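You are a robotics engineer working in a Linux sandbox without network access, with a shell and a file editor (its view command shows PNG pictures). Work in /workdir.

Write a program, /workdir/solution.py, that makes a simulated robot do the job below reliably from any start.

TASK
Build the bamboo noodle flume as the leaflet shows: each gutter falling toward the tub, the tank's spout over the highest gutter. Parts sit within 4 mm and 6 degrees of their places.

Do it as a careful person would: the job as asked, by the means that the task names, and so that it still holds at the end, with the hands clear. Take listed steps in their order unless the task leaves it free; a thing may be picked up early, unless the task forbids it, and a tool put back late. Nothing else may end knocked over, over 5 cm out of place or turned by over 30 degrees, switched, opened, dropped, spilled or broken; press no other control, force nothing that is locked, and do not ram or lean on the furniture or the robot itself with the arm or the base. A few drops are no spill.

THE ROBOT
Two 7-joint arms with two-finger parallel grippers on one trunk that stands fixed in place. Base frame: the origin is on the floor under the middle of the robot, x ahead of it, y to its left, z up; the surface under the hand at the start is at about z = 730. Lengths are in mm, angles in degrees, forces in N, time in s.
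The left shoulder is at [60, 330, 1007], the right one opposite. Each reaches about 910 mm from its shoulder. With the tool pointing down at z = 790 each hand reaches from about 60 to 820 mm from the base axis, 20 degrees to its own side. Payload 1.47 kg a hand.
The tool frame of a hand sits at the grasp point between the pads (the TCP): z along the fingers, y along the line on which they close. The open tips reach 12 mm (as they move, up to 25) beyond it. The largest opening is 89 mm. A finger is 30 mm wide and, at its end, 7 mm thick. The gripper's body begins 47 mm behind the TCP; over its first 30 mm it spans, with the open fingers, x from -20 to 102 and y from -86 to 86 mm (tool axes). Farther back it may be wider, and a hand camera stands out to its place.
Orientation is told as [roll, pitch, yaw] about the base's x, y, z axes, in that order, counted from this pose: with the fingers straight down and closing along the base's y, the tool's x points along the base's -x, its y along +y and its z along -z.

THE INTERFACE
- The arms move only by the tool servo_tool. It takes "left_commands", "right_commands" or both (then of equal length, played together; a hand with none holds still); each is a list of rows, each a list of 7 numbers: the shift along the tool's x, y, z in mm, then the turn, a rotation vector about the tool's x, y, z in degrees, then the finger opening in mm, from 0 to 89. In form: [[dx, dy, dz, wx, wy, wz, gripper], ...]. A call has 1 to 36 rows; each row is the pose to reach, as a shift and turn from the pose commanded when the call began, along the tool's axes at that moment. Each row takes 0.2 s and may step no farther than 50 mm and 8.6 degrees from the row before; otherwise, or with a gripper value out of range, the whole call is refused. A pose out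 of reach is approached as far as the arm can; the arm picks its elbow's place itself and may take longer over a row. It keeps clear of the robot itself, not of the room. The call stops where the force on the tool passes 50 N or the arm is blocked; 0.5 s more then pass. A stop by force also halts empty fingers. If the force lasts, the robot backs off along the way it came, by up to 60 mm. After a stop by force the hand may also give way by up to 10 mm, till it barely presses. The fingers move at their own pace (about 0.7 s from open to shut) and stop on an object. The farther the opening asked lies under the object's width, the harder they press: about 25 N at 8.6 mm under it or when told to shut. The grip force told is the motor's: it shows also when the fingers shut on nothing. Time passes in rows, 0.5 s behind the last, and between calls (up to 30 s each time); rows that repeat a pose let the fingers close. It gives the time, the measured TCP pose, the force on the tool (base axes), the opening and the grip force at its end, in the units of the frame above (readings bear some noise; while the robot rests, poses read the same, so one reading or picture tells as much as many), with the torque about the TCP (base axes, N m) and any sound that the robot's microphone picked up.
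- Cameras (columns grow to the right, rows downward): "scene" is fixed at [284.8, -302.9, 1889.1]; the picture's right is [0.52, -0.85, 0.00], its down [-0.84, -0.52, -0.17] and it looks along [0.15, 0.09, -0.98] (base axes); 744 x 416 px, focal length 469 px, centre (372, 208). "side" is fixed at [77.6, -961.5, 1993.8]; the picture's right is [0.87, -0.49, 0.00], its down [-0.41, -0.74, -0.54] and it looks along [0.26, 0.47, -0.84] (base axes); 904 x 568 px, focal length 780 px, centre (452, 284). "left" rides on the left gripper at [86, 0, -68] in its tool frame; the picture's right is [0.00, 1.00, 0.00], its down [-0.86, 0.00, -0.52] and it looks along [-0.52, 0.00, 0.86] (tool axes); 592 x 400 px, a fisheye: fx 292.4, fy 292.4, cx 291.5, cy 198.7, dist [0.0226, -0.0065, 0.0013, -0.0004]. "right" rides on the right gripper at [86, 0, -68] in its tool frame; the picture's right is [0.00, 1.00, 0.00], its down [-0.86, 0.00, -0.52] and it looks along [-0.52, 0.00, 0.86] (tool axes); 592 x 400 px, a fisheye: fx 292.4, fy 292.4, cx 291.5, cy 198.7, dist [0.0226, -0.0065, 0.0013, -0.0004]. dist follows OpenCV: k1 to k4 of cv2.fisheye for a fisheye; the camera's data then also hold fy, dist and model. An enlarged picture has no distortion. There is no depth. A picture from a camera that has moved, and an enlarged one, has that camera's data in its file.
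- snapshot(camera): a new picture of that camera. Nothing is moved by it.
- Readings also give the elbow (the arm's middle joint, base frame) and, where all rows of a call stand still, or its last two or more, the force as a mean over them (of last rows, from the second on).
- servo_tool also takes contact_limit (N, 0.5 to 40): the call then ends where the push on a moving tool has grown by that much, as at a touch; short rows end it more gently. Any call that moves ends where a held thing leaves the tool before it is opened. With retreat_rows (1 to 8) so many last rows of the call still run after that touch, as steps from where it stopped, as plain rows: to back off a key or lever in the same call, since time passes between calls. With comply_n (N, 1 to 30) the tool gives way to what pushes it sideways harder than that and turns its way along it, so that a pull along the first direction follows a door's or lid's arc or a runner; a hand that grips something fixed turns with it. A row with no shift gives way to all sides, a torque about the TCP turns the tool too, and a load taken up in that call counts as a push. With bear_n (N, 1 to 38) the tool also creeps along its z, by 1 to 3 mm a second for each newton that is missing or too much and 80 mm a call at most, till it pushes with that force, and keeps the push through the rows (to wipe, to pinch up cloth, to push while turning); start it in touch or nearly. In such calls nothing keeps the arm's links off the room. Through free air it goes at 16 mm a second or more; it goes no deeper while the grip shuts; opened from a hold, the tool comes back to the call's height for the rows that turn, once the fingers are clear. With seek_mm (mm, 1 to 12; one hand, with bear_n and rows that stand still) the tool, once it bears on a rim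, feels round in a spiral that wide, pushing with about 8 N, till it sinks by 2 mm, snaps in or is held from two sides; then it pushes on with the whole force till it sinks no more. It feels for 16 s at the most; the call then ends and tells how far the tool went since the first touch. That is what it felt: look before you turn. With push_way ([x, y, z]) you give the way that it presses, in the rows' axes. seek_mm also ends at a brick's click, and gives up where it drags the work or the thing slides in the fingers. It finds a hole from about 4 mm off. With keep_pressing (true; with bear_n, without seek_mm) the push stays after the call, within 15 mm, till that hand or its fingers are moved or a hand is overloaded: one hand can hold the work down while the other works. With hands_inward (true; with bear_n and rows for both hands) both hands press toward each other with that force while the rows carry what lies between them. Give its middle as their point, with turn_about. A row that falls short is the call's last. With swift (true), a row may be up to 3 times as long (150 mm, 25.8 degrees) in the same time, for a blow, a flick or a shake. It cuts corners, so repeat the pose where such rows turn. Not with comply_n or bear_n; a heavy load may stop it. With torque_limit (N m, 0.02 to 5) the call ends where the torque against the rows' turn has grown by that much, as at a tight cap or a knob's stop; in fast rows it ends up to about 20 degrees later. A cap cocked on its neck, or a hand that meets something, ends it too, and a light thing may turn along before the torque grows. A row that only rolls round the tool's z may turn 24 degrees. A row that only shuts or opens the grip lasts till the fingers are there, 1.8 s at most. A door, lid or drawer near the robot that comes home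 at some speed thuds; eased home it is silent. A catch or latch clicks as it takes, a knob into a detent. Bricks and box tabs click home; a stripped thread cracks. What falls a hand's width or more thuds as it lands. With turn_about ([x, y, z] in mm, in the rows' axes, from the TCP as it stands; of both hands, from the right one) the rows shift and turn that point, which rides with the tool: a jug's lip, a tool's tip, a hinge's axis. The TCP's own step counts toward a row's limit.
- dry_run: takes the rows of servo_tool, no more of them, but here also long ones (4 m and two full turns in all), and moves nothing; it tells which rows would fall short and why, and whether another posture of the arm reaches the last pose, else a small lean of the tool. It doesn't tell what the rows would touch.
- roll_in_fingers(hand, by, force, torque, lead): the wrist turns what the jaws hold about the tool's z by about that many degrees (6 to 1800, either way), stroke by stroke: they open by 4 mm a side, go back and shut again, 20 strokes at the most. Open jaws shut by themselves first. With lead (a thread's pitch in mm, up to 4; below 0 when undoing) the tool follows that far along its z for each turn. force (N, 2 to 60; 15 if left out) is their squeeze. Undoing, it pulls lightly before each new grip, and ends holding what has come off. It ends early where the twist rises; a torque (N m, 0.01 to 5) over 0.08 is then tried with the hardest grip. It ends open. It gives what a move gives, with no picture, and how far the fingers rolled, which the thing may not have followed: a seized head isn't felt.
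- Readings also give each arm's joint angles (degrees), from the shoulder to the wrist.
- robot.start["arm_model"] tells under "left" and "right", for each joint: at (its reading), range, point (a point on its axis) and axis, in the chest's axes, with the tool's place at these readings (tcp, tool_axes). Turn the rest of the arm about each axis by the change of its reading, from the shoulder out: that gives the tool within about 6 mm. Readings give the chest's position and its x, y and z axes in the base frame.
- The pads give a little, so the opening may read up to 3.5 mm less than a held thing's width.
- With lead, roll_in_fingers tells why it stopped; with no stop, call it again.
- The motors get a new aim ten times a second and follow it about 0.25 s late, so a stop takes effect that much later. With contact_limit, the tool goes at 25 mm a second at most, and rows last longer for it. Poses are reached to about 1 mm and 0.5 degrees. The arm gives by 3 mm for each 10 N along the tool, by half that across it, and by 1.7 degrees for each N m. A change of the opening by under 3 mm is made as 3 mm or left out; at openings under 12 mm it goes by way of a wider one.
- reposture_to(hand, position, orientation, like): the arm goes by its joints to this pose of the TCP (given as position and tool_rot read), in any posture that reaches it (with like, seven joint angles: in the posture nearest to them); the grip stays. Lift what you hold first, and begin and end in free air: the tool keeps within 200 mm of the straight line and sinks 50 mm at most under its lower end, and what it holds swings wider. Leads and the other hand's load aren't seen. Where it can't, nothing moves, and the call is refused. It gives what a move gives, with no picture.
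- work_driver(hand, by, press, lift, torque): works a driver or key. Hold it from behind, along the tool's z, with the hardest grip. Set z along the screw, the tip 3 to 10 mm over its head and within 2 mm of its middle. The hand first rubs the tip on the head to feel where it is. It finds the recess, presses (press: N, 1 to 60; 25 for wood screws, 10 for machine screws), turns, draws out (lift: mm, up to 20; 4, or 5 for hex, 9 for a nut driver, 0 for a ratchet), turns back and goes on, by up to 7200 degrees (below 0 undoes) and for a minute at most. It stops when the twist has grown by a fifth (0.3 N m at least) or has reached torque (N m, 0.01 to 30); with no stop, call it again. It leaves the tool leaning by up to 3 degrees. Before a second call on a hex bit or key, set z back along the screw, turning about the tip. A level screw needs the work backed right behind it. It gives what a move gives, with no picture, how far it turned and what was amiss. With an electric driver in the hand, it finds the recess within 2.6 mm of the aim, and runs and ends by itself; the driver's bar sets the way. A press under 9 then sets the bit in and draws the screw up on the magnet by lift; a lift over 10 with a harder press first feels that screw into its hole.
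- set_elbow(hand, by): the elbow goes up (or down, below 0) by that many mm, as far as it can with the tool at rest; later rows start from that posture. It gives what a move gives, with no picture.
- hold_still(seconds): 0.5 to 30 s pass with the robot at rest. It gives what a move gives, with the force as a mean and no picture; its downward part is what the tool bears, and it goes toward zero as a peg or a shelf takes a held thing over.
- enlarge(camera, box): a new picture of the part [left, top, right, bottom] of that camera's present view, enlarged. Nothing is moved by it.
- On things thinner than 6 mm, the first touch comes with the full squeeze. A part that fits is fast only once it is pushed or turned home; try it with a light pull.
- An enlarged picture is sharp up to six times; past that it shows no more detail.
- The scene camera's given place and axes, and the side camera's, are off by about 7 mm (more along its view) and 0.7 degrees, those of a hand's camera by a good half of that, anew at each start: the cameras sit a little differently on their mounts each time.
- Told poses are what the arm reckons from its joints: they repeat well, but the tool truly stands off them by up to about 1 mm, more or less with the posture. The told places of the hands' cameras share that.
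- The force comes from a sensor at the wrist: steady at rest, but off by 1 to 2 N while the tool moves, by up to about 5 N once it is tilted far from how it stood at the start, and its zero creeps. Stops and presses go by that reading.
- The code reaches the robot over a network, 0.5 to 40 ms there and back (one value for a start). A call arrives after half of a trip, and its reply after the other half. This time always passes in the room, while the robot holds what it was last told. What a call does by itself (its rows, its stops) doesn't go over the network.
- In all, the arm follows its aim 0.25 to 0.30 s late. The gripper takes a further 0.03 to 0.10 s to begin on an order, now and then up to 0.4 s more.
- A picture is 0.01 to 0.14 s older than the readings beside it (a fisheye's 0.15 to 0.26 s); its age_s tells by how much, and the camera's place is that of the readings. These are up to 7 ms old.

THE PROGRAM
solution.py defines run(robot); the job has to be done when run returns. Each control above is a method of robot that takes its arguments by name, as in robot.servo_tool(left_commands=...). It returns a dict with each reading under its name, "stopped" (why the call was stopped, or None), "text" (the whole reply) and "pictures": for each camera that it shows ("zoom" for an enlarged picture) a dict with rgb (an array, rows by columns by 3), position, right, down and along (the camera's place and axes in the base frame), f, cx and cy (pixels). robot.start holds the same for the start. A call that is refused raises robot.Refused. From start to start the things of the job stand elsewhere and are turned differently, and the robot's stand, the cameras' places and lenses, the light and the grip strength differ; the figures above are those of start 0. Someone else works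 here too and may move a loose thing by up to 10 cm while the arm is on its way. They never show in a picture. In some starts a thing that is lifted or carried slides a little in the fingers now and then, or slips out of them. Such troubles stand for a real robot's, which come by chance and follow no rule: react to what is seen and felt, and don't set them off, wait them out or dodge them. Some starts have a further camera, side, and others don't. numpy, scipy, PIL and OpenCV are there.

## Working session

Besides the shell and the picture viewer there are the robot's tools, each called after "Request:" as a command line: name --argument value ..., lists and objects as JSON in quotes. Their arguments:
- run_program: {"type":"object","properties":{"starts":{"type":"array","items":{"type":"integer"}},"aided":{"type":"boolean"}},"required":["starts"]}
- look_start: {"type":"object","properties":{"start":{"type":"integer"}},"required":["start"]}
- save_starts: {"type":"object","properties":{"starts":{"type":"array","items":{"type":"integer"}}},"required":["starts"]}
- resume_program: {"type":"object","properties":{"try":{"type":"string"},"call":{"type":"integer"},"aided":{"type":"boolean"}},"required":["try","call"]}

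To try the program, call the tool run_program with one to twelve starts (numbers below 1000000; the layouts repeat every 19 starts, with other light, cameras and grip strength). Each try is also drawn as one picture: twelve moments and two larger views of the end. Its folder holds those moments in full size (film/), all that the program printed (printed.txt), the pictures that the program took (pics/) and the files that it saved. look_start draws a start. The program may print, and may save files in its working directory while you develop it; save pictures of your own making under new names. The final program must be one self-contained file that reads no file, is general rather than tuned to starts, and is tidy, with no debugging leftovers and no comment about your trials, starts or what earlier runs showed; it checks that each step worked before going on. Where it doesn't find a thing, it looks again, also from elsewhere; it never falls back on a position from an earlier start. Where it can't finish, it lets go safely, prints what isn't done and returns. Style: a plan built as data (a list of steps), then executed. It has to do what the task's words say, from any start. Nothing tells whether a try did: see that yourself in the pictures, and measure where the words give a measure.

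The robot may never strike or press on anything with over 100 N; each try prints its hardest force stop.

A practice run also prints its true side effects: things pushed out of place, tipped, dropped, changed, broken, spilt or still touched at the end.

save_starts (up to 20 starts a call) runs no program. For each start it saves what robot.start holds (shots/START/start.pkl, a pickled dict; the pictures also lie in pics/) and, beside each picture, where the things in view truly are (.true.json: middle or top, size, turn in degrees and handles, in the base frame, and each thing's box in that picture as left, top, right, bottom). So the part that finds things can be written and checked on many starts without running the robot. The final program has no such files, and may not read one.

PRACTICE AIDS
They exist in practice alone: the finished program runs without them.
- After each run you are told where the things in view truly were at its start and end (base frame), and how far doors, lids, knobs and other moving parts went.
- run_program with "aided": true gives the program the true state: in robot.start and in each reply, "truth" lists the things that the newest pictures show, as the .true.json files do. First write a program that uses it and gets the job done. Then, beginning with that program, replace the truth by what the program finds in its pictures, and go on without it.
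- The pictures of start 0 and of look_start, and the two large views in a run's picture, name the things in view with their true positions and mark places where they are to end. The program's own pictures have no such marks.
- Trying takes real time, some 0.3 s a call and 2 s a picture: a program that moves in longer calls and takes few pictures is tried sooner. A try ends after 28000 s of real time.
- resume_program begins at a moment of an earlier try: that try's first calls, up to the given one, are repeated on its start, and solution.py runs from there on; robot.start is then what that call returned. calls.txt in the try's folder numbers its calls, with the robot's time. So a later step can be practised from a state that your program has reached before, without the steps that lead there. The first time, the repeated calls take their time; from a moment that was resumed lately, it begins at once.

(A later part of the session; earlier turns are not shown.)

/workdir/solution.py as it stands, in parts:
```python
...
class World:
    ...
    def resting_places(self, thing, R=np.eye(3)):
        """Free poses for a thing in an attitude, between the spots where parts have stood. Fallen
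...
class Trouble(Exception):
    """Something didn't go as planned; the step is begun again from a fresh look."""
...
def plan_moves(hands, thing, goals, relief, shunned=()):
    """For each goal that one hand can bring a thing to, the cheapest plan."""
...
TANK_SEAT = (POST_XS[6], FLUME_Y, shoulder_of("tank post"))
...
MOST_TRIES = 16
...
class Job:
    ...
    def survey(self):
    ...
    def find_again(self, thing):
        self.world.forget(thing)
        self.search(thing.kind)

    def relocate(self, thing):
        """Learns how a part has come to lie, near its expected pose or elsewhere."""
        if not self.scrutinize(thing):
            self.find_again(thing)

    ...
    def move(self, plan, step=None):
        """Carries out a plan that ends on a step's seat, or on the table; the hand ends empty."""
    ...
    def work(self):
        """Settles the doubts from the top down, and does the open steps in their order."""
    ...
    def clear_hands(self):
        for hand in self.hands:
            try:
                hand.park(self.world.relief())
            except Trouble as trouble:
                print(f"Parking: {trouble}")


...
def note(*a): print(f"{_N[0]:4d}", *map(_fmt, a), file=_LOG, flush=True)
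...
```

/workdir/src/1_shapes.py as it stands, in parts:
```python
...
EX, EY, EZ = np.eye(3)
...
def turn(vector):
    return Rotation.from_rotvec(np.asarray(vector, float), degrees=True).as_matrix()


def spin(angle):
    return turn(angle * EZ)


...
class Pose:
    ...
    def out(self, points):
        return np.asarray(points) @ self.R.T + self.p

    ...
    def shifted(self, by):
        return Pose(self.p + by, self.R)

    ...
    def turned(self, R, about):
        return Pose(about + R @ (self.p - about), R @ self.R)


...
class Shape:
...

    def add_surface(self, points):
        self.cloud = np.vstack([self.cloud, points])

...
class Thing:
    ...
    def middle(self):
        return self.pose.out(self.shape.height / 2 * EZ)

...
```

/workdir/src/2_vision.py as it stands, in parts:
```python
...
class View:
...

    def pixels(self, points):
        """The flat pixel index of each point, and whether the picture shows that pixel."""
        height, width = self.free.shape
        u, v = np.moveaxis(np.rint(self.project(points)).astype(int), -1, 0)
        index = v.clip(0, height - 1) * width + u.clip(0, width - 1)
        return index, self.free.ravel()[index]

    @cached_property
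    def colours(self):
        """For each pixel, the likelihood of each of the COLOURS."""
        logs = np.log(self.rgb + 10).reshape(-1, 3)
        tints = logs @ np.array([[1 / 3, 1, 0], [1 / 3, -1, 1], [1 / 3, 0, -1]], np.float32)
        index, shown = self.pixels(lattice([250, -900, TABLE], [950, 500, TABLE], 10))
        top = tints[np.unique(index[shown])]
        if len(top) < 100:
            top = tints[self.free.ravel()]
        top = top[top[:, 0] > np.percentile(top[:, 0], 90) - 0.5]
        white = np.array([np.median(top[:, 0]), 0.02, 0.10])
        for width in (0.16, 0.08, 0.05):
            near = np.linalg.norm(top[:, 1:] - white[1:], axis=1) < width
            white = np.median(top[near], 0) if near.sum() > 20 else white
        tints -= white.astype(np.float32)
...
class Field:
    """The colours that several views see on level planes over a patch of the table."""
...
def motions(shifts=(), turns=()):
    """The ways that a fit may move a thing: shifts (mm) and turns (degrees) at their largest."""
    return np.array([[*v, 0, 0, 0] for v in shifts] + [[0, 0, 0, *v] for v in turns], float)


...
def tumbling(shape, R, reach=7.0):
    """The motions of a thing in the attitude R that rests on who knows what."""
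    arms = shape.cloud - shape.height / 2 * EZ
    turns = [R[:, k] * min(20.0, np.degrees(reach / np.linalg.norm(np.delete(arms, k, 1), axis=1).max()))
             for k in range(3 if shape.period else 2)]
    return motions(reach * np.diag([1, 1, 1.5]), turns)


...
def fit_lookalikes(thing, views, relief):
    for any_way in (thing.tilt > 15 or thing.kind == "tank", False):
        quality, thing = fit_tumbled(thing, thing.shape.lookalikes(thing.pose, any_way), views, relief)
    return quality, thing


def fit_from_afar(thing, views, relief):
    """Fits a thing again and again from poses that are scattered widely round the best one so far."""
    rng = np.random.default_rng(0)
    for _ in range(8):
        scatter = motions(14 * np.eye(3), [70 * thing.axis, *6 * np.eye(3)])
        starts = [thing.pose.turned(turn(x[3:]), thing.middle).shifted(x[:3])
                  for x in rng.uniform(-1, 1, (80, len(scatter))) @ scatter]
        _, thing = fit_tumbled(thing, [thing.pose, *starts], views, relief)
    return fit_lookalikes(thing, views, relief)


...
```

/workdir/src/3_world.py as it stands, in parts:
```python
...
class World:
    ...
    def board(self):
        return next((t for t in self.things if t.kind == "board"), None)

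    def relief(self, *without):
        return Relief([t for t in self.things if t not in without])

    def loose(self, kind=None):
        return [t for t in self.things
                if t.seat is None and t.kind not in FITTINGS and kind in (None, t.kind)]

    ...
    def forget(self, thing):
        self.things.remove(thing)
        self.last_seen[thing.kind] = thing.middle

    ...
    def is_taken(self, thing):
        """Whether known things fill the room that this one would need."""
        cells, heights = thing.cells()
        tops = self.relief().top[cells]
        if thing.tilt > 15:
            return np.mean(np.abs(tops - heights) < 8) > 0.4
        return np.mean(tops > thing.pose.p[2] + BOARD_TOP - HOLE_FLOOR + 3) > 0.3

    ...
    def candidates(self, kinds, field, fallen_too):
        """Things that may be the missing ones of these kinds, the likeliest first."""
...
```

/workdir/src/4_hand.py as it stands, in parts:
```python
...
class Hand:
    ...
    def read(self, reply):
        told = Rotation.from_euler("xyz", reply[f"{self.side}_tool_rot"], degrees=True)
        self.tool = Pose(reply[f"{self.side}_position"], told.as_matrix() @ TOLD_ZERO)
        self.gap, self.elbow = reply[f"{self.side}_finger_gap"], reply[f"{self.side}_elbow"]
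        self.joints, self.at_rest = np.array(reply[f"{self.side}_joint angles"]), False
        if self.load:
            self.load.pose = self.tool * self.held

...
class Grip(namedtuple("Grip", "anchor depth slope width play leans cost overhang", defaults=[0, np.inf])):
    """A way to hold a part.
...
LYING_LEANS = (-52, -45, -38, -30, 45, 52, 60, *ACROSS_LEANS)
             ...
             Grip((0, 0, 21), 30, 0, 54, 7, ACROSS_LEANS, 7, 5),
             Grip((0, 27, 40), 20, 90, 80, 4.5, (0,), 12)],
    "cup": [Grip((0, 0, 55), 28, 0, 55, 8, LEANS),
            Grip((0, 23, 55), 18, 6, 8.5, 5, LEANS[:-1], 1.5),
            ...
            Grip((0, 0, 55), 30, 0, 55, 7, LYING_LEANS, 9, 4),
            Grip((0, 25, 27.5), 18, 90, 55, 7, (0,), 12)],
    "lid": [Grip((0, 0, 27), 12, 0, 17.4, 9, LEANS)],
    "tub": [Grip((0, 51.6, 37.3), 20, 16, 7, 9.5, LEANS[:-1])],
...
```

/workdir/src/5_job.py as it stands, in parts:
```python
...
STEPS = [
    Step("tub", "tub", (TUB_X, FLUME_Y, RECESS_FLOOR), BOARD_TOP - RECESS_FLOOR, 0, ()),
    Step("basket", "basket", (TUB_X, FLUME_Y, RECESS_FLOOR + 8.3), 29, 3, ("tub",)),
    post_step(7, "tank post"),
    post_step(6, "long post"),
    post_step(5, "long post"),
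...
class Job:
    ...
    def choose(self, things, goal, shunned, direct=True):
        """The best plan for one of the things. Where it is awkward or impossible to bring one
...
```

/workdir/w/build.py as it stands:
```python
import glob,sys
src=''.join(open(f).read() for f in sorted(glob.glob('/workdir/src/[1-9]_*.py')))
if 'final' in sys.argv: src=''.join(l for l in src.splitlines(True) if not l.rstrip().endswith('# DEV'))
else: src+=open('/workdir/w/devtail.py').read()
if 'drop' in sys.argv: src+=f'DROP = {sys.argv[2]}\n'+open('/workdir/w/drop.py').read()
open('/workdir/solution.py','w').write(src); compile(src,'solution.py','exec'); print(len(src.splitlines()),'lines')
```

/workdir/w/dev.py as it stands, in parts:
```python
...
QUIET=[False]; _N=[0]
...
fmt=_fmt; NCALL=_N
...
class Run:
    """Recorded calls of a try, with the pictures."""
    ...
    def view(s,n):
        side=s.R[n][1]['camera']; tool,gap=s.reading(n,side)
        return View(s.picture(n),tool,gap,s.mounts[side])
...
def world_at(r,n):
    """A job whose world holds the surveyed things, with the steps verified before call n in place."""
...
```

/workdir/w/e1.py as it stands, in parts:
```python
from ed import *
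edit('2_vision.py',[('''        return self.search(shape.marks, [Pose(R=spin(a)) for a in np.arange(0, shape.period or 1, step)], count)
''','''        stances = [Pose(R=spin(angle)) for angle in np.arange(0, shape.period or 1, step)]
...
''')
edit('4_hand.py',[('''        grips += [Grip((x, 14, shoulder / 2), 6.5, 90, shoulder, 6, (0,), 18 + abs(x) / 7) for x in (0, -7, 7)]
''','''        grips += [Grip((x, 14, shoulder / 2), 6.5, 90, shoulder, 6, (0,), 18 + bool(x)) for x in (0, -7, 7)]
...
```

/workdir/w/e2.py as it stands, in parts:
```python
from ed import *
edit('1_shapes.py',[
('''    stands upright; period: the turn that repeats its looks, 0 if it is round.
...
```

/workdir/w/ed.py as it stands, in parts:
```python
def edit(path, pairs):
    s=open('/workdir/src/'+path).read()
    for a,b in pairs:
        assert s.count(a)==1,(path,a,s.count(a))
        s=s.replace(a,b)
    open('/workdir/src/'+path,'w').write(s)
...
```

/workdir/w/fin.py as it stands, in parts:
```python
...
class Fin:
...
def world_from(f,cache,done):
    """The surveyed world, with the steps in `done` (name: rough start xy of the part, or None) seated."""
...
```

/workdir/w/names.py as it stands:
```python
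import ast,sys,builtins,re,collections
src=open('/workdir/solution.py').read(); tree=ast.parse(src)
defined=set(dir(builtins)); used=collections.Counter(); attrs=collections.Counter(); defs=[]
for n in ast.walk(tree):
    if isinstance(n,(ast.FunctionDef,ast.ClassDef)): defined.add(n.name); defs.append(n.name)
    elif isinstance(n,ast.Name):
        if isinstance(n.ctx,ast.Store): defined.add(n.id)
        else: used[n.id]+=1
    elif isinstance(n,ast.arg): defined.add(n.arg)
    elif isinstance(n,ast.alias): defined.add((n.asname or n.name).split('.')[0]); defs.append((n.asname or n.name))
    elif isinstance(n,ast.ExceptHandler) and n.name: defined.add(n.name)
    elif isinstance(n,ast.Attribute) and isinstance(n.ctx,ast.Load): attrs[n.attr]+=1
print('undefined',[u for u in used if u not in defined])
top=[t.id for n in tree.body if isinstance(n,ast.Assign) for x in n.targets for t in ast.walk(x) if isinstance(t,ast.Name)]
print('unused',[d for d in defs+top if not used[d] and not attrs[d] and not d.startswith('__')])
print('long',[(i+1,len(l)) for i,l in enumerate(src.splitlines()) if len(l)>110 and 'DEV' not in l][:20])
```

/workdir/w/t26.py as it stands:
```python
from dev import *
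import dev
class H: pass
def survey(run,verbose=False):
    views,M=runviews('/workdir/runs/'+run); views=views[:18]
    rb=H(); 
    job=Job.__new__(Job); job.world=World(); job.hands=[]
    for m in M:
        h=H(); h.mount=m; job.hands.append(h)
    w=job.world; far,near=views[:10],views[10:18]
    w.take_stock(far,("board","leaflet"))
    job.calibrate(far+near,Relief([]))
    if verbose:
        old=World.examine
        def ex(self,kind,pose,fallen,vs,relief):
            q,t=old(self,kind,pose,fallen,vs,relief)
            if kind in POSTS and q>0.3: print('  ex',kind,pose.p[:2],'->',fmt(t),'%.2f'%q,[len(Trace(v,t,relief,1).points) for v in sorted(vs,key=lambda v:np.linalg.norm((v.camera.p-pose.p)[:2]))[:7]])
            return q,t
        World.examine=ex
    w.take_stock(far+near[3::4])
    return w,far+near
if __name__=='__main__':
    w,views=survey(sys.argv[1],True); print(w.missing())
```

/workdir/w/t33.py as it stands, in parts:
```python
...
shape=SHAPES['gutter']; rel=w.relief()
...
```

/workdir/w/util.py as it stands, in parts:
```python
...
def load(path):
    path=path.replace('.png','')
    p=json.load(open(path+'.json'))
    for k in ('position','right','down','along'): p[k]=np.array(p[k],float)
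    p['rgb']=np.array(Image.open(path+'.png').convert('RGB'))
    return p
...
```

```bash
cd /workdir/w; python3 - <<'E'
from ed import *
edit('1_shapes.py',[('''    def add_surface(self, points):''','''    @cached_property
    def arms(self):
        """How far it reaches from each of its three axes through its middle."""
        points = self.cloud - self.height / 2 * EZ
        return np.array([np.linalg.norm(np.delete(points, k, 1), axis=1).max() for k in range(3)])

    def add_surface(self, points):''')])
edit('2_vision.py',[('''    arms = shape.cloud - shape.height / 2 * EZ
    turns = [R[:, k] * min(20.0, np.degrees(reach / np.linalg.norm(np.delete(arms, k, 1), axis=1).max()))
             for k in range(3 if shape.period else 2)]
    return motions(reach * np.diag([1, 1, 1.5]), turns)
''','''    turns = (R * np.degrees(reach / shape.arms).clip(0, 20)).T
    return motions(reach * np.diag([1, 1, 1.5]), turns[:3 if shape.period else 2])
'''),('''        scatter = motions(14 * np.eye(3), [70 * thing.axis, *6 * np.eye(3)])
''','''        scatter = motions(14 * np.eye(3), (thing.pose.R * np.square(255 / thing.shape.arms).clip(0, 70)).T)
''')])
edit('4_hand.py',[('''             Grip((0, 27, 40), 20, 90, 80, 4.5, (0,), 12)],
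''','''             Grip((0, 27, 40), 20, 90, 80, 4.5, (0,), 12),
             Grip((0, 0, 0), 24, 180, 54, 7, LYING_LEANS, 12, 18)],
'''),('''            Grip((0, 25, 27.5), 18, 90, 55, 7, (0,), 12)],
''','''            Grip((0, 25, 27.5), 18, 90, 55, 7, (0,), 12),
            Grip((0, 0, 0), 32, 180, 50, 7, LYING_LEANS, 9, 18),
            Grip((0, 0, 0), 32, 180, 50, 7, LYING_LEANS, 13, 4)],
''')])
E
cat t33.py | head -20; cat > t46.py <<'E'
from dev import *
QUIET[0]=True
def show(job,t):
    w=job.world; st=STEPS[-1] if t.kind=='cup' else STEPS[12]; goal=w.board.pose*Pose(st.seat); t0=time.time()
    p=job.choose([t],goal,[])
    print(fmt(t),fmt(t.middle),'->',p and (fmt(p.cost),p.hand.side,p.direct,tuple(p.grip.anchor),p.grip.slope,fmt(t.pose*p.grasp),fmt(p.goal*p.grasp),fmt(Thing(t.kind,p.goal))),round(time.time()-t0,1),flush=True)
def world(name,n):
    r=Run(name); job=world_at(r,n); w=job.world
    return r,job,w
r,job,w=world('032_start86',870)
t=w.loose('cup'); print([fmt(x) for x in t]); t=t[0]
v=[r.view(n) for n in r.files if 889<n<=896 and r.R[n][0]=='enlarge']
t.pose=Pose([453.0,-363.2,788.7],turn(134*EY).T@np.eye(3)); 
f=Field([r.view(n) for n in r.files if 877<n<890 and r.R[n][0]=='snapshot'],np.array([257.,-590]),np.array([717.,-130]))
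w.things.remove(t); t=w.candidates(['cup'],f,True)[0]; w.things.append(t); show(job,t)
b=w.board.pose
for loc,z in (((0,-330),0),((-200,-250),0),((200,-200),0),((150,-50),20),((-180,-50),20),((-30,-50),20),((-60,-136),20),((0,130),0),((-380,0),0)):
    t.pose=Pose(b.out([*loc,z+55]),turn(179.5*EX)); show(job,t)
r,job,w=world('032_start81',855)
t=min(w.loose('cup'),key=lambda t:np.linalg.norm(t.middle-[380,60,750])); w.things.remove(t)
t=w.candidates(['cup'],Field([r.view(n) for n in (867,874,877)],np.array([240.,-340]),np.array([700.,120])),True)[0]; w.things.append(t); show(job,t)
r,job,w=world('032_start81',700)
t=w.loose('tank'); print([fmt(x) for x in t],list(job.done)); t=t[0]; b=w.board.pose
for loc,z in (((0,-230),0),((-400,-150),0),((-180,-50),20),((-380,0),0)):
    t.pose=Pose(b.out([*loc,z+80]),turn(179.5*EX)); show(job,t)
E
python3 t46.py
```

```text
from fin import *
f=Fin('027_start102'); w=world_from(f,'/tmp/w102.pkl',[s.name for s in STEPS[:11]])
w.forget(w.loose('gutter')[0])
sc=[f.view(i) for i in (146,147)]
def roll(t): return np.degrees(np.arctan2(t.pose.R[2,1],t.pose.R[2,2]))
shape=SHAPES['gutter']; rel=w.relief()
res=[]; t0=time.time()
for tw in (Pose(),GUTTER_TWIN):
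  for pitch in (-4,0,4):
    for a in range(-30,-90,-10):
        R=spin(-89)@turn(pitch*EY)@turn(a*EX); p=Pose(np.array([552,-223,762])-R[:,2]*21.5,R)*tw
        t=Thing('gutter',p); q,e=fit(t,sc,rel,tumbling(shape,p.R),8,None,14); res.append((e,q,pitch,a,t))
print(time.time()-t0)
res.sort(key=lambda r:-r[0]); ims=[]
for e,q,dz,a,t in res[:14]:
    print('%.0f %.2f'%(e,q),dz,a,fmt(t),fmt(t.middle),fmt(t.pose.out(GUTTER_FRAME.p)),'roll %.0f'%roll(t),w.could_rest(t), t.hull[:,2].min())
for r in res[:4]: ims.append(np.hstack([cv2.resize(draw(v,[r[-1]]),(400,400)) for v in sc]))
sheet(ims,2)
pickle.dump((res[0][-1].pose.p,res[0][-1].pose.R),open('/tmp/g102.pkl','wb'))
['<cup [387.3 -531.7 730.0] y0.0 t0>']
<cup [484.8 -221.4 743.0] y0.0 t0> [484.8 -221.4 770.5] -> None 3.7
<cup [199.1 -314.9 785.0] y0.0 t179> [199.1 -315.1 757.5] -> ('29.92', 'left', False, (0, 0, 0), 180, '(206,-311,778 h-150 l52 r0)', '(401,16,766 h45 l-38 r-10)', '<cup [407.0 19.4 758.0] y135.0 t90>') 16.2
<cup [277.0 -114.0 785.0] y0.0 t179> [277.0 -114.3 757.5] -> ('30.61', 'left', False, (0, 0, 0), 180, '(280,-119,779 h-60 l-30 r-0)', '(403,15,764 h-135 l60 r-0)', '<cup [407.0 19.4 758.0] y-45.0 t90>') 19.8
<cup [331.2 -513.5 785.0] y0.0 t179> [331.2 -513.7 757.5] -> ('29.20', 'right', False, (0, 0, 0), 180, '(335,-520,779 h-60 l-45 r-0)', '(426,101,766 h0 l45 r-10)', '<cup [419.4 100.0 758.0] y90.0 t90>') 21.3
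<cup [480.7 -461.9 805.0] y0.0 t179> [480.7 -462.2 777.5] -> ('33.22', 'right', False, (0, 0, 0), 180, '(475,-468,798 h50 l52 r-0)', '(401,16,766 h45 l-38 r-10)', '<cup [407.0 19.4 758.0] y-45.0 t90>') 16.1
<cup [477.2 -131.9 805.0] y0.0 t179> [477.2 -132.2 777.5] -> ('31.86', 'left', False, (0, 0, 0), 180, '(456,-136,799 h10 l45 r-0)', '(412,25,780 h-135 l-45 r0)', '<cup [407.7 20.6 758.0] y135.0 t90>') 17.4
<cup [478.8 -281.9 805.0] y0.0 t179> [478.8 -282.2 777.5] -> ('42.63', 'right', False, (0, 0, 0), 180, '(468,-300,799 h-120 l-38 r0)', '(395,-22,778 h90 l52 r20)', '<cup [387.6 -27.5 758.0] y-180.0 t90>') 12.7
<cup [392.5 -252.8 805.0] y0.0 t179> [392.5 -253.1 777.5] -> ('31.39', 'left', False, (0, 0, 0), 180, '(395,-248,799 h60 l-30 r-0)', '(403,15,764 h-135 l60 r-0)', '<cup [407.0 19.4 758.0] y135.0 t90>') 18.1
<cup [659.1 -310.0 785.0] y0.0 t179> [659.1 -310.3 757.5] -> None 3.9
<cup [525.1 68.6 785.0] y0.0 t179> [525.1 68.3 757.5] -> ('30.06', 'right', False, (0, 0, 0), 180, '(518,73,778 h-30 l52 r-0)', '(401,16,766 h45 l-38 r-10)', '<cup [407.0 19.4 758.0] y135.0 t90>') 19.2
<cup [460.4 -90.0 752.9] y-141.6 t43> [441.6 -90.1 773.0] -> ('3.34', 'left', True, (0, 23, 55), 6, '(422,-113,806 h-168 l-22 r2)', '(490,-275,808 h0 l20 r-6)', '<cup [493.9 -298.9 743.0] y20.0 t0>') 0.9
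['<tank [583.6 200.8 730.0] y-11.3 t0>'] ['tub', 'basket', 'post 7', 'post 6', 'post 5', 'post 4', 'post 3', 'post 2', 'post 1', 'lowest gutter', 'middle gutter']
<tank [307.7 -250.2 810.0] y0.0 t179> [307.7 -250.6 770.0] -> ('32.79', 'right', False, (0, 0, 0), 180, '(308,-258,811 h-90 l-52 r0)', '(436,-631,765 h-135 l38 r0)', '<tank [435.6 -631.7 757.0] y-45.0 t90>') 12.0
<tank [387.0 149.9 810.0] y0.0 t179> [387.0 149.6 770.0] -> ('38.83', 'left', False, (0, 0, 0), 180, '(387,145,812 h-90 l-29 r0)', '(555,209,762 h-135 l60 r0)', '<tank [554.3 208.3 757.0] y-45.0 t90>') 17.4
<tank [487.4 -69.9 830.0] y0.0 t179> [487.4 -70.2 790.0] -> None 6.1
<tank [537.0 130.2 810.0] y0.0 t179> [537.0 129.9 770.0] -> None 5.0
```

```bash
cd /workdir/w; python3 - <<'E'
s=open('t46.py').read()
s=s.replace("w.things.remove(t); t=w.candidates(['cup'],f,True)[0];","w.things.remove(t); t=[c for c in w.candidates(['cup'],f,True) if not w.is_taken(c)][0];")
s=s[:s.index("b=w.board.pose\nfor loc")]
open('t47.py','w').write(s)
E
python3 t47.py; cat > t48.py <<'E'
from fin import *
f=Fin('027_start102'); w=world_from(f,'/tmp/w102.pkl',[s.name for s in STEPS[:11]])
w.forget(w.loose('gutter')[0]); sc=[f.view(i) for i in (146,147)]; rel=w.relief()
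true=Thing('gutter',Pose(*pickle.load(open('/tmp/g102.pkl','rb')))); print(fmt(true),fmt(true.middle))
rng=np.random.default_rng(1)
for a in (40,-45,60,-60):
    t=Thing('gutter',true.pose.turned(turn(a*true.axis),true.middle).shifted(rng.uniform(-9,9,3))); t0=time.time()
    q,s=fit_lookalikes(t,sc,rel); q2,s2=fit_from_afar(s,sc,rel); print(a,fmt(q),fmt(s),fmt(q2),fmt(s2),fmt(s2.middle),round(time.time()-t0))
r=Run('032_start86'); w=world_at(r,870).world; w.things.remove(w.loose('cup')[0]); rel=w.relief()
v=[r.view(n) for n in r.files if 889<n<=896 and r.R[n][0]=='enlarge']
for tilt,h in ((0,0),(45,180),(90,90),(90,0),(180,0),(130,0)):
    R=spin(h)@turn(tilt*EY); t=Thing('cup',Pose(np.array([433.5,-362.5,770])+rng.uniform(-9,9,3)-27.5*R[:,2],R)); t0=time.time()
    q,s=fit_lookalikes(t,v,rel); q2,s2=fit_from_afar(s,v,rel); print(tilt,h,fmt(q),fmt(s),fmt(q2),fmt(s2),fmt(s2.middle),round(time.time()-t0))
E
python3 t48.py
```

```text
['<cup [387.3 -531.7 730.0] y0.0 t0>']
<cup [453.2 -362.8 789.2] y-46.8 t134> [433.5 -362.5 770.0] -> ('30.43', 'left', False, (0, 0, 0), 180, '(442,-359,788 h-23 l18 r-21)', '(519,74,766 h44 l-30 r-10)', '<cup [526.0 79.1 758.0] y-46.0 t90>') 13.8
<gutter [537.5 -218.8 753.9] y-89.4 t58> [555.7 -218.3 765.4]
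40 0.64 <gutter [546.5 -214.4 738.0] y85.4 t33> 0.95 <gutter [537.5 -218.8 753.9] y-89.4 t58> [555.7 -218.3 765.4] 24
-45 0.68 <gutter [529.0 -218.5 768.9] y-89.1 t109> 0.95 <gutter [537.5 -218.8 753.9] y-89.4 t58> [555.7 -218.3 765.4] 24
60 0.64 <gutter [557.2 -213.9 720.3] y86.9 t6> 0.95 <gutter [537.5 -218.8 753.9] y-89.4 t58> [555.7 -218.3 765.4] 20
-60 0.68 <gutter [529.3 -218.4 769.7] y-89.2 t110> 0.95 <gutter [537.5 -218.8 753.9] y-89.4 t58> [555.7 -218.3 765.4] 22
0 0 0.38 <cup [423.3 -364.4 726.3] y-0.0 t10> 0.91 <cup [453.0 -363.0 788.9] y-111.0 t134> [433.3 -362.7 769.7] 12
45 180 0.48 <cup [408.4 -368.3 783.1] y179.9 t133> 0.57 <cup [414.2 -375.8 782.4] y-33.9 t131> [429.1 -361.2 764.5] 9
90 90 0.41 <cup [420.6 -392.4 770.4] y86.8 t85> 0.59 <cup [422.6 -377.7 790.8] y-134.0 t141> [431.9 -363.1 769.4] 9
90 0 0.46 <cup [467.0 -364.9 779.4] y4.3 t91> 0.92 <cup [453.0 -363.0 788.9] y55.2 t134> [433.3 -362.7 769.7] 9
180 0 0.48 <cup [439.4 -361.3 729.8] y-179.9 t3> 0.48 <cup [452.9 -372.2 757.7] y-67.2 t54> [433.2 -361.7 773.8] 10
130 0 0.45 <cup [407.3 -369.6 790.8] y179.3 t121> 0.57 <cup [414.6 -375.9 782.6] y-110.6 t131> [429.2 -361.2 764.5] 8
```

```bash
cd /workdir; cat > w/ftest.py <<'E'


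def _put(self, thing, R):
    w = self.world
    plans = list(itertools.islice(plan_moves(self.hands, thing, itertools.islice(w.resting_places(thing, R), 120), w.relief(thing)), 10))
    if not plans: raise Trouble("no plan for the test")
    plan = min(plans, key=lambda p: p.cost)
    note("GRIP", plan.grip.slope, thing, plan.hand.side, plan.cost, thing.pose * plan.grasp, plan.goal * plan.grasp, Thing(thing.kind, plan.goal))
    self.move(plan); self.find_again(thing)
    return min(w.loose(thing.kind), key=lambda t: np.linalg.norm(t.middle - thing.middle))
def _build(self):
    self.survey(); w = self.world
    for kind in ("cup", "tank"):
        for k in range(4):
            try:
                thing = max(w.loose(kind), key=lambda t: t.tilt + t.pose.p[1] / 1000)
                if thing.tilt > 150: break
                _put(self, thing, turn((90 if thing.tilt < 45 else 180) * EY))
            except Trouble as trouble:
                note("TROUBLE", trouble); self.clear_hands()
    note("FLIPPED", *w.loose("cup"), *w.loose("tank"))
    for k in range(5):
        try:
            thing = w.loose("tank")[0]
            if thing.tilt < 5: break
            plan = self.choose([thing], w.board.pose * Pose(TANK_SEAT), [], False)
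            if not plan: note("NOPLAN"); break
            note("GRIP", plan.grip.slope, thing, plan.hand.side, plan.cost, thing.pose * plan.grasp, plan.goal * plan.grasp, Thing(thing.kind, plan.goal))
            self.move(plan); self.relocate(thing)
        except Trouble as trouble:
            note("TROUBLE", trouble); self.clear_hands()
    for s in STEPS[:-2]: self.tries[s.name] = MOST_TRIES
    self.work()
Job.build = _build
E
python3 w/build.py; cat w/ftest.py >> solution.py; python3 -c "compile(open('solution.py').read(),'s','exec')"
```

```text
2127 lines
```

Request:
run_program --starts '[96,84,89]' --aided true

```text
start 96: the program ran to its end; ended at 695 s after 378 calls; force stops 0; side effects: none; picture: runs/033_start96/film.png
truly, at the start (base frame, mm): flume board middle [637.0, -200.0, 740.0], turned -90.0 degrees; tank post middle [503.0, -52.0, 817.0], turned -89.0 degrees; long post middle [510.0, -332.0, 801.0], turned -89.0 degrees; long post middle [506.0, -164.0, 801.0], turned -89.0 degrees; medium post middle [754.0, -211.0, 778.0], turned -160.0 degrees; medium post middle [507.0, -220.0, 785.0], turned -89.0 degrees; short post middle [504.0, -108.0, 769.0], turned -89.0 degrees; short post middle [508.0, -276.0, 769.0], turned -89.0 degrees; bamboo gutter middle [424.0, -19.0, 752.0], turned -78.0 degrees; bamboo gutter middle [407.0, -207.0, 752.0], turned -70.0 degrees; bamboo gutter middle [400.0, -410.0, 752.0], turned -96.0 degrees; bamboo tank middle [721.0, 193.0, 770.0], turned -90.0 degrees; tank lid middle [592.0, 242.0, 743.0], turned -116.0 degrees; noodle tub middle [688.0, -651.0, 749.0], turned 92.0 degrees; straining basket middle [566.0, -622.0, 752.0], turned -88.0 degrees; dipping cup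 middle [452.0, 154.0, 758.0], turned 23.0 degrees
truly, at the end (base frame, mm): flume board middle [637.0, -200.0, 740.0], turned -90.0 degrees; tank post middle [503.0, -52.0, 817.0], turned -89.0 degrees; long post middle [510.0, -332.0, 801.0], turned -89.0 degrees; long post middle [506.0, -164.0, 801.0], turned -89.0 degrees; medium post middle [754.0, -211.0, 778.0], turned -160.0 degrees; medium post middle [507.0, -220.0, 785.0], turned -89.0 degrees; short post middle [504.0, -108.0, 769.0], turned -89.0 degrees; short post middle [508.0, -276.0, 769.0], turned -89.0 degrees; bamboo gutter middle [424.0, -19.0, 752.0], turned -78.0 degrees; bamboo gutter middle [407.0, -207.0, 752.0], turned -70.0 degrees; bamboo gutter middle [400.0, -410.0, 752.0], turned -96.0 degrees; bamboo tank middle [631.0, 160.0, 770.0], turned 180.0 degrees; tank lid middle [592.0, 242.0, 743.0], turned -116.0 degrees; noodle tub middle [688.0, -651.0, 749.0], turned 92.0 degrees; straining basket middle [566.0, -622.0, 752.0], turned -88.0 degrees; dipping cup middle [592.0, -249.0, 771.0], turned 106.0 degrees
Not done: tub, basket, post 7, post 6, post 5, post 4, post 3, post 2, post 1, lowest gutter, middle gutter, highest gutter, tank, lid

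start 84: the program ran to its end; ended at 555 s after 312 calls; force stops 0; side effects: none; picture: runs/033_start84/film.png
truly, at the start (base frame, mm): flume board middle [587.0, -150.0, 740.0], turned -90.0 degrees; tank post middle [444.0, 32.0, 817.0], turned -89.0 degrees; long post middle [451.0, -248.0, 801.0], turned -89.0 degrees; long post middle [447.0, -80.0, 801.0], turned -89.0 degrees; medium post middle [452.0, -304.0, 785.0], turned -89.0 degrees; medium post middle [448.0, -136.0, 785.0], turned -89.0 degrees; short post middle [728.0, 66.0, 762.0], turned 128.0 degrees; short post middle [449.0, -192.0, 769.0], turned -89.0 degrees; bamboo gutter middle [353.0, 51.0, 752.0], turned -94.0 degrees; bamboo gutter middle [359.0, -163.0, 752.0], turned -96.0 degrees; bamboo gutter middle [347.0, -343.0, 752.0], turned -93.0 degrees; bamboo tank middle [703.0, 284.0, 770.0], turned 85.0 degrees; tank lid middle [382.0, 221.0, 743.0], turned 61.0 degrees; noodle tub middle [815.0, -527.0, 749.0], turned -65.0 degrees; straining basket middle [399.0, -584.0, 752.0], turned -112.0 degrees; dipping cup middle [513.0, 211.0, 758.0], turned 107.0 degrees
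truly, at the end (base frame, mm): flume board middle [587.0, -150.0, 740.0], turned -90.0 degrees; tank post middle [444.0, 32.0, 817.0], turned -89.0 degrees; long post middle [451.0, -248.0, 801.0], turned -89.0 degrees; long post middle [447.0, -80.0, 801.0], turned -89.0 degrees; medium post middle [452.0, -304.0, 785.0], turned -89.0 degrees; medium post middle [448.0, -136.0, 785.0], turned -89.0 degrees; short post middle [728.0, 66.0, 762.0], turned 128.0 degrees; short post middle [449.0, -192.0, 769.0], turned -89.0 degrees; bamboo gutter middle [353.0, 51.0, 752.0], turned -94.0 degrees; bamboo gutter middle [359.0, -163.0, 752.0], turned -96.0 degrees; bamboo gutter middle [347.0, -343.0, 752.0], turned -93.0 degrees; bamboo tank middle [664.0, 183.0, 770.0], turned -172.0 degrees; tank lid middle [382.0, 221.0, 743.0], turned 61.0 degrees; noodle tub middle [815.0, -527.0, 749.0], turned -65.0 degrees; straining basket middle [399.0, -584.0, 752.0], turned -112.0 degrees; dipping cup middle [544.0, -200.0, 771.0], turned -140.0 degrees
first cup: the cup wasn't where it had been
Not done: tub, basket, post 7, post 6, post 5, post 4, post 3, post 2, post 1, lowest gutter, middle gutter, highest gutter, tank, lid

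start 89: the program ran to its end; ended at 770 s after 410 calls; force stops 0; side effects: none; picture: runs/033_start89/film.png
truly, at the start (base frame, mm): flume board middle [690.0, -234.0, 740.0], turned -90.0 degrees; tank post middle [559.0, -98.0, 817.0], turned -89.0 degrees; long post middle [563.0, -378.0, 801.0], turned -89.0 degrees; long post middle [561.0, -210.0, 801.0], turned -89.0 degrees; medium post middle [564.0, -434.0, 785.0], turned -89.0 degrees; medium post middle [823.0, -223.0, 778.0], turned -83.0 degrees; short post middle [688.0, 133.0, 762.0], turned -7.0 degrees; short post middle [562.0, -322.0, 769.0], turned -89.0 degrees; bamboo gutter middle [448.0, -44.0, 752.0], turned -94.0 degrees; bamboo gutter middle [464.0, -227.0, 752.0], turned -103.0 degrees; bamboo gutter middle [439.0, -440.0, 752.0], turned -90.0 degrees; bamboo tank middle [485.0, 171.0, 770.0], turned 166.0 degrees; tank lid middle [603.0, 169.0, 743.0], turned 172.0 degrees; noodle tub middle [768.0, -670.0, 749.0], turned -176.0 degrees; straining basket middle [568.0, -628.0, 752.0], turned 67.0 degrees; dipping cup middle [538.0, -1.0, 758.0], turned -45.0 degrees
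truly, at the end (base frame, mm): flume board middle [690.0, -234.0, 740.0], turned -90.0 degrees; tank post middle [559.0, -98.0, 817.0], turned -89.0 degrees; long post middle [563.0, -378.0, 801.0], turned -89.0 degrees; long post middle [561.0, -210.0, 801.0], turned -89.0 degrees; medium post middle [564.0, -434.0, 785.0], turned -89.0 degrees; medium post middle [823.0, -223.0, 778.0], turned -83.0 degrees; short post middle [722.0, 120.0, 744.0], turned -129.0 degrees; short post middle [562.0, -322.0, 769.0], turned -89.0 degrees; bamboo gutter middle [448.0, -44.0, 752.0], turned -94.0 degrees; bamboo gutter middle [464.0, -227.0, 752.0], turned -103.0 degrees; bamboo gutter middle [439.0, -440.0, 752.0], turned -90.0 degrees; bamboo tank middle [521.0, 123.0, 770.0], turned 1.0 degrees; tank lid middle [603.0, 173.0, 743.0], turned 174.0 degrees; noodle tub middle [768.0, -670.0, 749.0], turned -176.0 degrees; straining basket middle [568.0, -628.0, 752.0], turned 67.0 degrees; dipping cup middle [647.0, -283.0, 771.0], turned 91.0 degrees
Not done: tub, basket, post 7, post 6, post 5, post 4, post 3, post 2, post 1, lowest gutter, middle gutter, highest gutter, tank, lid
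```

```bash
cd /workdir; for s in 96 84 89; do echo == $s; grep -E "NOPLAN|GRIP|SLIP|FLIPPED|scrutiny|afar|TROUBLE|ASIDE| gap |lowered|Error| plan |verify" runs/033_start$s/log.txt | cut -c1-220 | head -70; done
```

```text
== 96
  64 GRIP 6 <cup [449.0 154.0 730.0] y0.0 t0> left 3.60 (442,130,796 h-30 l-30 r6) (488,178,775 h-83 l57 r-30) <cup [506.2 112.5 758.0] y-0.0 t90>
  76 gap 10.00 [-0.1 -0.4 -0.0]
  88 lowered cup -0.89 [0.3 0.7] (0, 0)
 110 scrutiny <cup [504.9 112.0 753.7] y170.3 t85> 0.95
 110 GRIP 180 <cup [504.9 112.0 753.7] y170.3 t85> right 34.19 (516,118,773 h-88 l-36 r-30) (485,87,777 h145 l60 r0) <cup [466.7 100.0 785.0] y145.0 t180>
 124 gap 46.80 [0.0 -0.0 -0.3]
 140 lowered cup 0.61 [-0.0 1.2] (0, 0)
 163 scrutiny <cup [465.7 100.2 786.6] y-100.9 t180> 0.83
 163 afar <cup [465.7 100.2 786.6] y-100.9 t180> 0.83
 163 GRIP 0 <tank [718.9 208.6 730.0] y-89.8 t0> left 3.62 (719,211,804 h-90 l40 r0) (704,234,789 h90 l-50 r0) <tank [704.0 160.0 786.8] y90.0 t90>
 175 gap 54.00 [0.1 -0.3 0.4]
 187 lowered tank 1.13 [0.8 0.2] (0, 0)
 210 scrutiny <tank [670.4 147.8 758.5] y38.0 t90> 0.98
 210 TROUBLE no plan for the test
 215 TROUBLE no plan for the test
 215 TROUBLE no plan for the test
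 215 FLIPPED <cup [423.0 -548.0 730.0] y0.0 t0> <cup [465.7 100.2 786.6] y-100.9 t180> <tank [670.4 147.8 758.5] y38.0 t90>
 215 GRIP 0 <tank [670.4 147.8 758.5] y38.0 t90> left 15.58 (635,207,777 h-52 l38 r-24) (645,181,799 h90 l-52 r0) <tank [644.7 160.0 730.0] y180.0 t0>
 225 gap 54.00 [-0.3 -0.3 0.1]
 238 lowered tank 0.66 [-0.6 -1.2] (0, 0)
 251 scrutiny <tank [644.0 161.0 731.2] y179.7 t0> 0.91
 260 plan first cup right 0.02 True (423,-548,777 h-30 l-0 r0) (592,-108,791 h20 l-0 r0) cup
 269 gap 54.80 [0.3 -0.1 0.7]
 281 lowered cup 0.36 [0.4 0.3] (0, 0)
 288 verify first cup 1.00 [0.7 -0.5 0.1] [-0.1 -0.0 -0.0]
 288 plan second cup left 35.19 False (480,116,781 h48 l-38 r-0) (507,164,776 h-67 l52 r-30) cup
 301 gap 47.50 [0.1 0.5 0.2]
 312 lowered cup -4.08 [0.4 0.2] (0, 0)
 325 scrutiny <cup [495.5 164.7 753.3] y-152.1 t84> 0.96
 325 plan second cup right 5.39 True (517,117,761 h115 l54 r0) (594,-250,796 h-20 l-30 r0) cup
 340 gap 55.60 [-0.4 0.4 0.2]
 356 lowered cup 1.20 [0.2 -0.4] (0, 0)
 366 lowered cup 1.51 [-0.1 0.6] (0, 0)
 373 verify second cup 1.00 [-0.3 -0.4 1.2] [-1.4 -0.3 -0.0]
== 84
  64 GRIP 6 <cup [513.2 210.0 730.0] y0.0 t0> left 3.74 (510,185,796 h-20 l-30 r6) (429,158,775 h-83 l57 r-30) <cup [446.9 92.5 758.0] y-0.0 t90>
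  73 gap 9.50 [-0.1 0.1 0.1]
  87 lowered cup 0.95 [-0.1 0.8] (0, 0)
 110 scrutiny <cup [449.0 91.6 752.4] y168.1 t84> 0.96
 110 TROUBLE no plan for the test
 113 TROUBLE no plan for the test
 113 TROUBLE no plan for the test
 113 GRIP 0 <tank [703.1 269.4 730.0] y85.0 t0> left 3.97 (703,267,804 h85 l40 r0) (625,254,789 h90 l-50 r0) <tank [624.9 180.0 786.8] y90.0 t90>
 125 gap 54.00 [-0.3 -0.6 -0.2]
 136 lowered tank 0.38 [-0.2 -0.3] (0, 0)
 159 scrutiny <tank [627.9 167.2 744.8] y94.2 t36> 0.96
 159 GRIP 0 <tank [627.9 167.2 744.8] y94.2 t36> left 2.97 (639,208,805 h-79 l3 r-17) (625,254,789 h-90 l60 r-15) <tank [624.9 180.0 786.8] y90.0 t90>
 171 gap 53.60 [0.4 0.7 0.2]
 184 lowered tank 0.34 [0.1 0.2] (0, 0)
 206 scrutiny <tank [679.7 183.9 730.3] y-172.4 t0> 0.93
 206 TROUBLE no plan for the test
 209 TROUBLE no plan for the test
 209 FLIPPED <cup [454.1 -415.2 730.0] y0.0 t0> <cup [449.0 91.6 752.4] y168.1 t84> <tank [679.7 183.9 730.3] y-172.4 t0>
 214 plan first cup right 0.04 True (454,-416,777 h-10 l-0 r0) (543,-59,791 h30 l-0 r0) cup
 237 scrutiny <cup [418.2 -478.8 729.7] y-0.0 t0> 1.00
 237 TROUBLE first cup the cup wasn't where it had been
 243 plan first cup right 0.32 True (419,-479,777 h-60 l-0 r0) (543,-59,791 h30 l-0 r0) cup
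 252 gap 55.10 [0.3 -0.1 0.1]
 264 lowered cup 0.41 [0.5 0.7] (0, 0)
 271 verify first cup 1.00 [-0.5 0.1 0.5] [0.1 0.2 0.0]
 271 plan second cup left 4.66 True (440,155,781 h103 l-44 r48) (566,-189,809 h-80 l30 r-6) cup
 287 gap 10.30 [-0.6 -0.2 0.7]
 301 lowered cup 0.07 [0.1 -0.3] (0, 0)
 308 verify second cup 1.00 [0.3 0.3 -0.1] [-0.0 0.2 0.0]
== 89
  64 GRIP 6 <cup [538.8 -2.5 730.0] y0.0 t0> right 7.59 (541,22,795 h-20 l40 r-6) (508,49,781 h-171 l-43 r50) <cup [573.3 60.0 758.0] y-90.0 t90>
  77 gap 9.60 [0.3 0.0 0.3]
  90 lowered cup -1.03 [0.1 0.3] (0, 0)
 118 scrutiny <cup [573.7 56.8 752.3] y-99.9 t84> 0.90
 118 GRIP 180 <cup [573.7 56.8 752.3] y-99.9 t84> left 28.55 (567,64,774 h3 l-36 r-20) (540,17,777 h-130 l60 r-0) <cup [526.0 -0.0 785.0] y-138.1 t180>
 131 gap 47.30 [-0.4 -0.2 0.6]
 142 lowered cup 0.78 [-0.0 0.2] (0, 0)
 165 scrutiny <cup [526.7 -0.4 785.4] y60.7 t180> 0.79
 165 afar <cup [526.7 -0.4 785.5] y119.6 t180> 0.78
 165 GRIP 0 <tank [500.2 166.4 730.0] y166.0 t0> left 12.63 (506,161,799 h-44 l-52 r0) (478,116,794 h-0 l38 r30) <tank [546.2 120.0 786.8] y180.0 t90>
 176 gap 53.90 [0.1 0.3 0.6]
 187 lowered tank -0.50 [-0.3 -0.2] (0, 0)
 209 scrutiny <tank [634.6 101.5 756.8] y-36.3 t90> 0.97
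 209 GRIP 180 <tank [634.6 101.5 756.8] y-36.3 t90> left 25.30 (633,101,764 h54 l45 r-6) (513,124,811 h30 l-45 r-0) <tank [506.2 120.0 810.0] y-0.0 t180>
 219 gap 53.90 [-0.7 -0.1 0.5]
 231 lowered tank 0.29 [-0.0 0.1] (0, 0)
 253 scrutiny <tank [506.4 120.8 810.2] y0.3 t179> 0.82
 253 afar <tank [506.3 120.8 810.2] y0.3 t179> 0.82
 253 FLIPPED <cup [558.1 -517.0 730.0] y0.0 t0> <cup [526.7 -0.4 785.4] y60.7 t180> <tank [506.4 120.8 810.2] y0.3 t179>
 253 NOPLAN
 261 plan first cup right 0.25 True (558,-517,777 h-50 l-0 r0) (646,-144,791 h10 l-0 r0) cup
 273 gap 55.10 [-0.9 -0.1 0.3]
 286 lowered cup 0.23 [0.2 0.6] (0, 0)
 293 verify first cup 1.00 [-0.5 0.5 0.2] [0.2 0.1 -0.0]
 293 plan second cup left 43.34 False (544,11,780 h33 l-38 r-0) (528,-13,779 h28 l52 r10) cup
 307 gap 47.60 [0.2 0.0 0.2]
 317 lowered cup -3.10 [0.1 -1.4] (0, 0)
 331 scrutiny <cup [576.7 -0.6 762.6] y134.7 t98> 0.62
 331 afar <cup [525.1 -22.7 753.0] y113.1 t85> 0.93
 331 plan second cup left 15.92 False (587,-8,782 h8 l-35 r-48) (524,-25,795 h10 l40 r6) cup
 343 gap 9.90 [-0.5 -0.4 0.5]
 355 lowered cup -0.32 [0.7 -0.1] (0, 0)
 370 plan second cup right 0.32 True (525,2,777 h-8 l-0 r0) (646,-283,791 h0 l-0 r0) cup
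 386 gap 55.10 [-0.1 0.6 -0.6]
 397 lowered cup 0.54 [0.3 -0.1] (0, 0)
 404 verify second cup 1.00 [0.2 0.3 0.2] [0.1 0.1 -0.0]
```

```bash
cd /workdir && python3 w/build.py final && python3 w/names.py; wc -l solution.py; ls
```

```text
2068 lines
undefined []
unused ['run']
long []
2068 solution.py
pics
runs
shots
solution.py
src
start0
w
```

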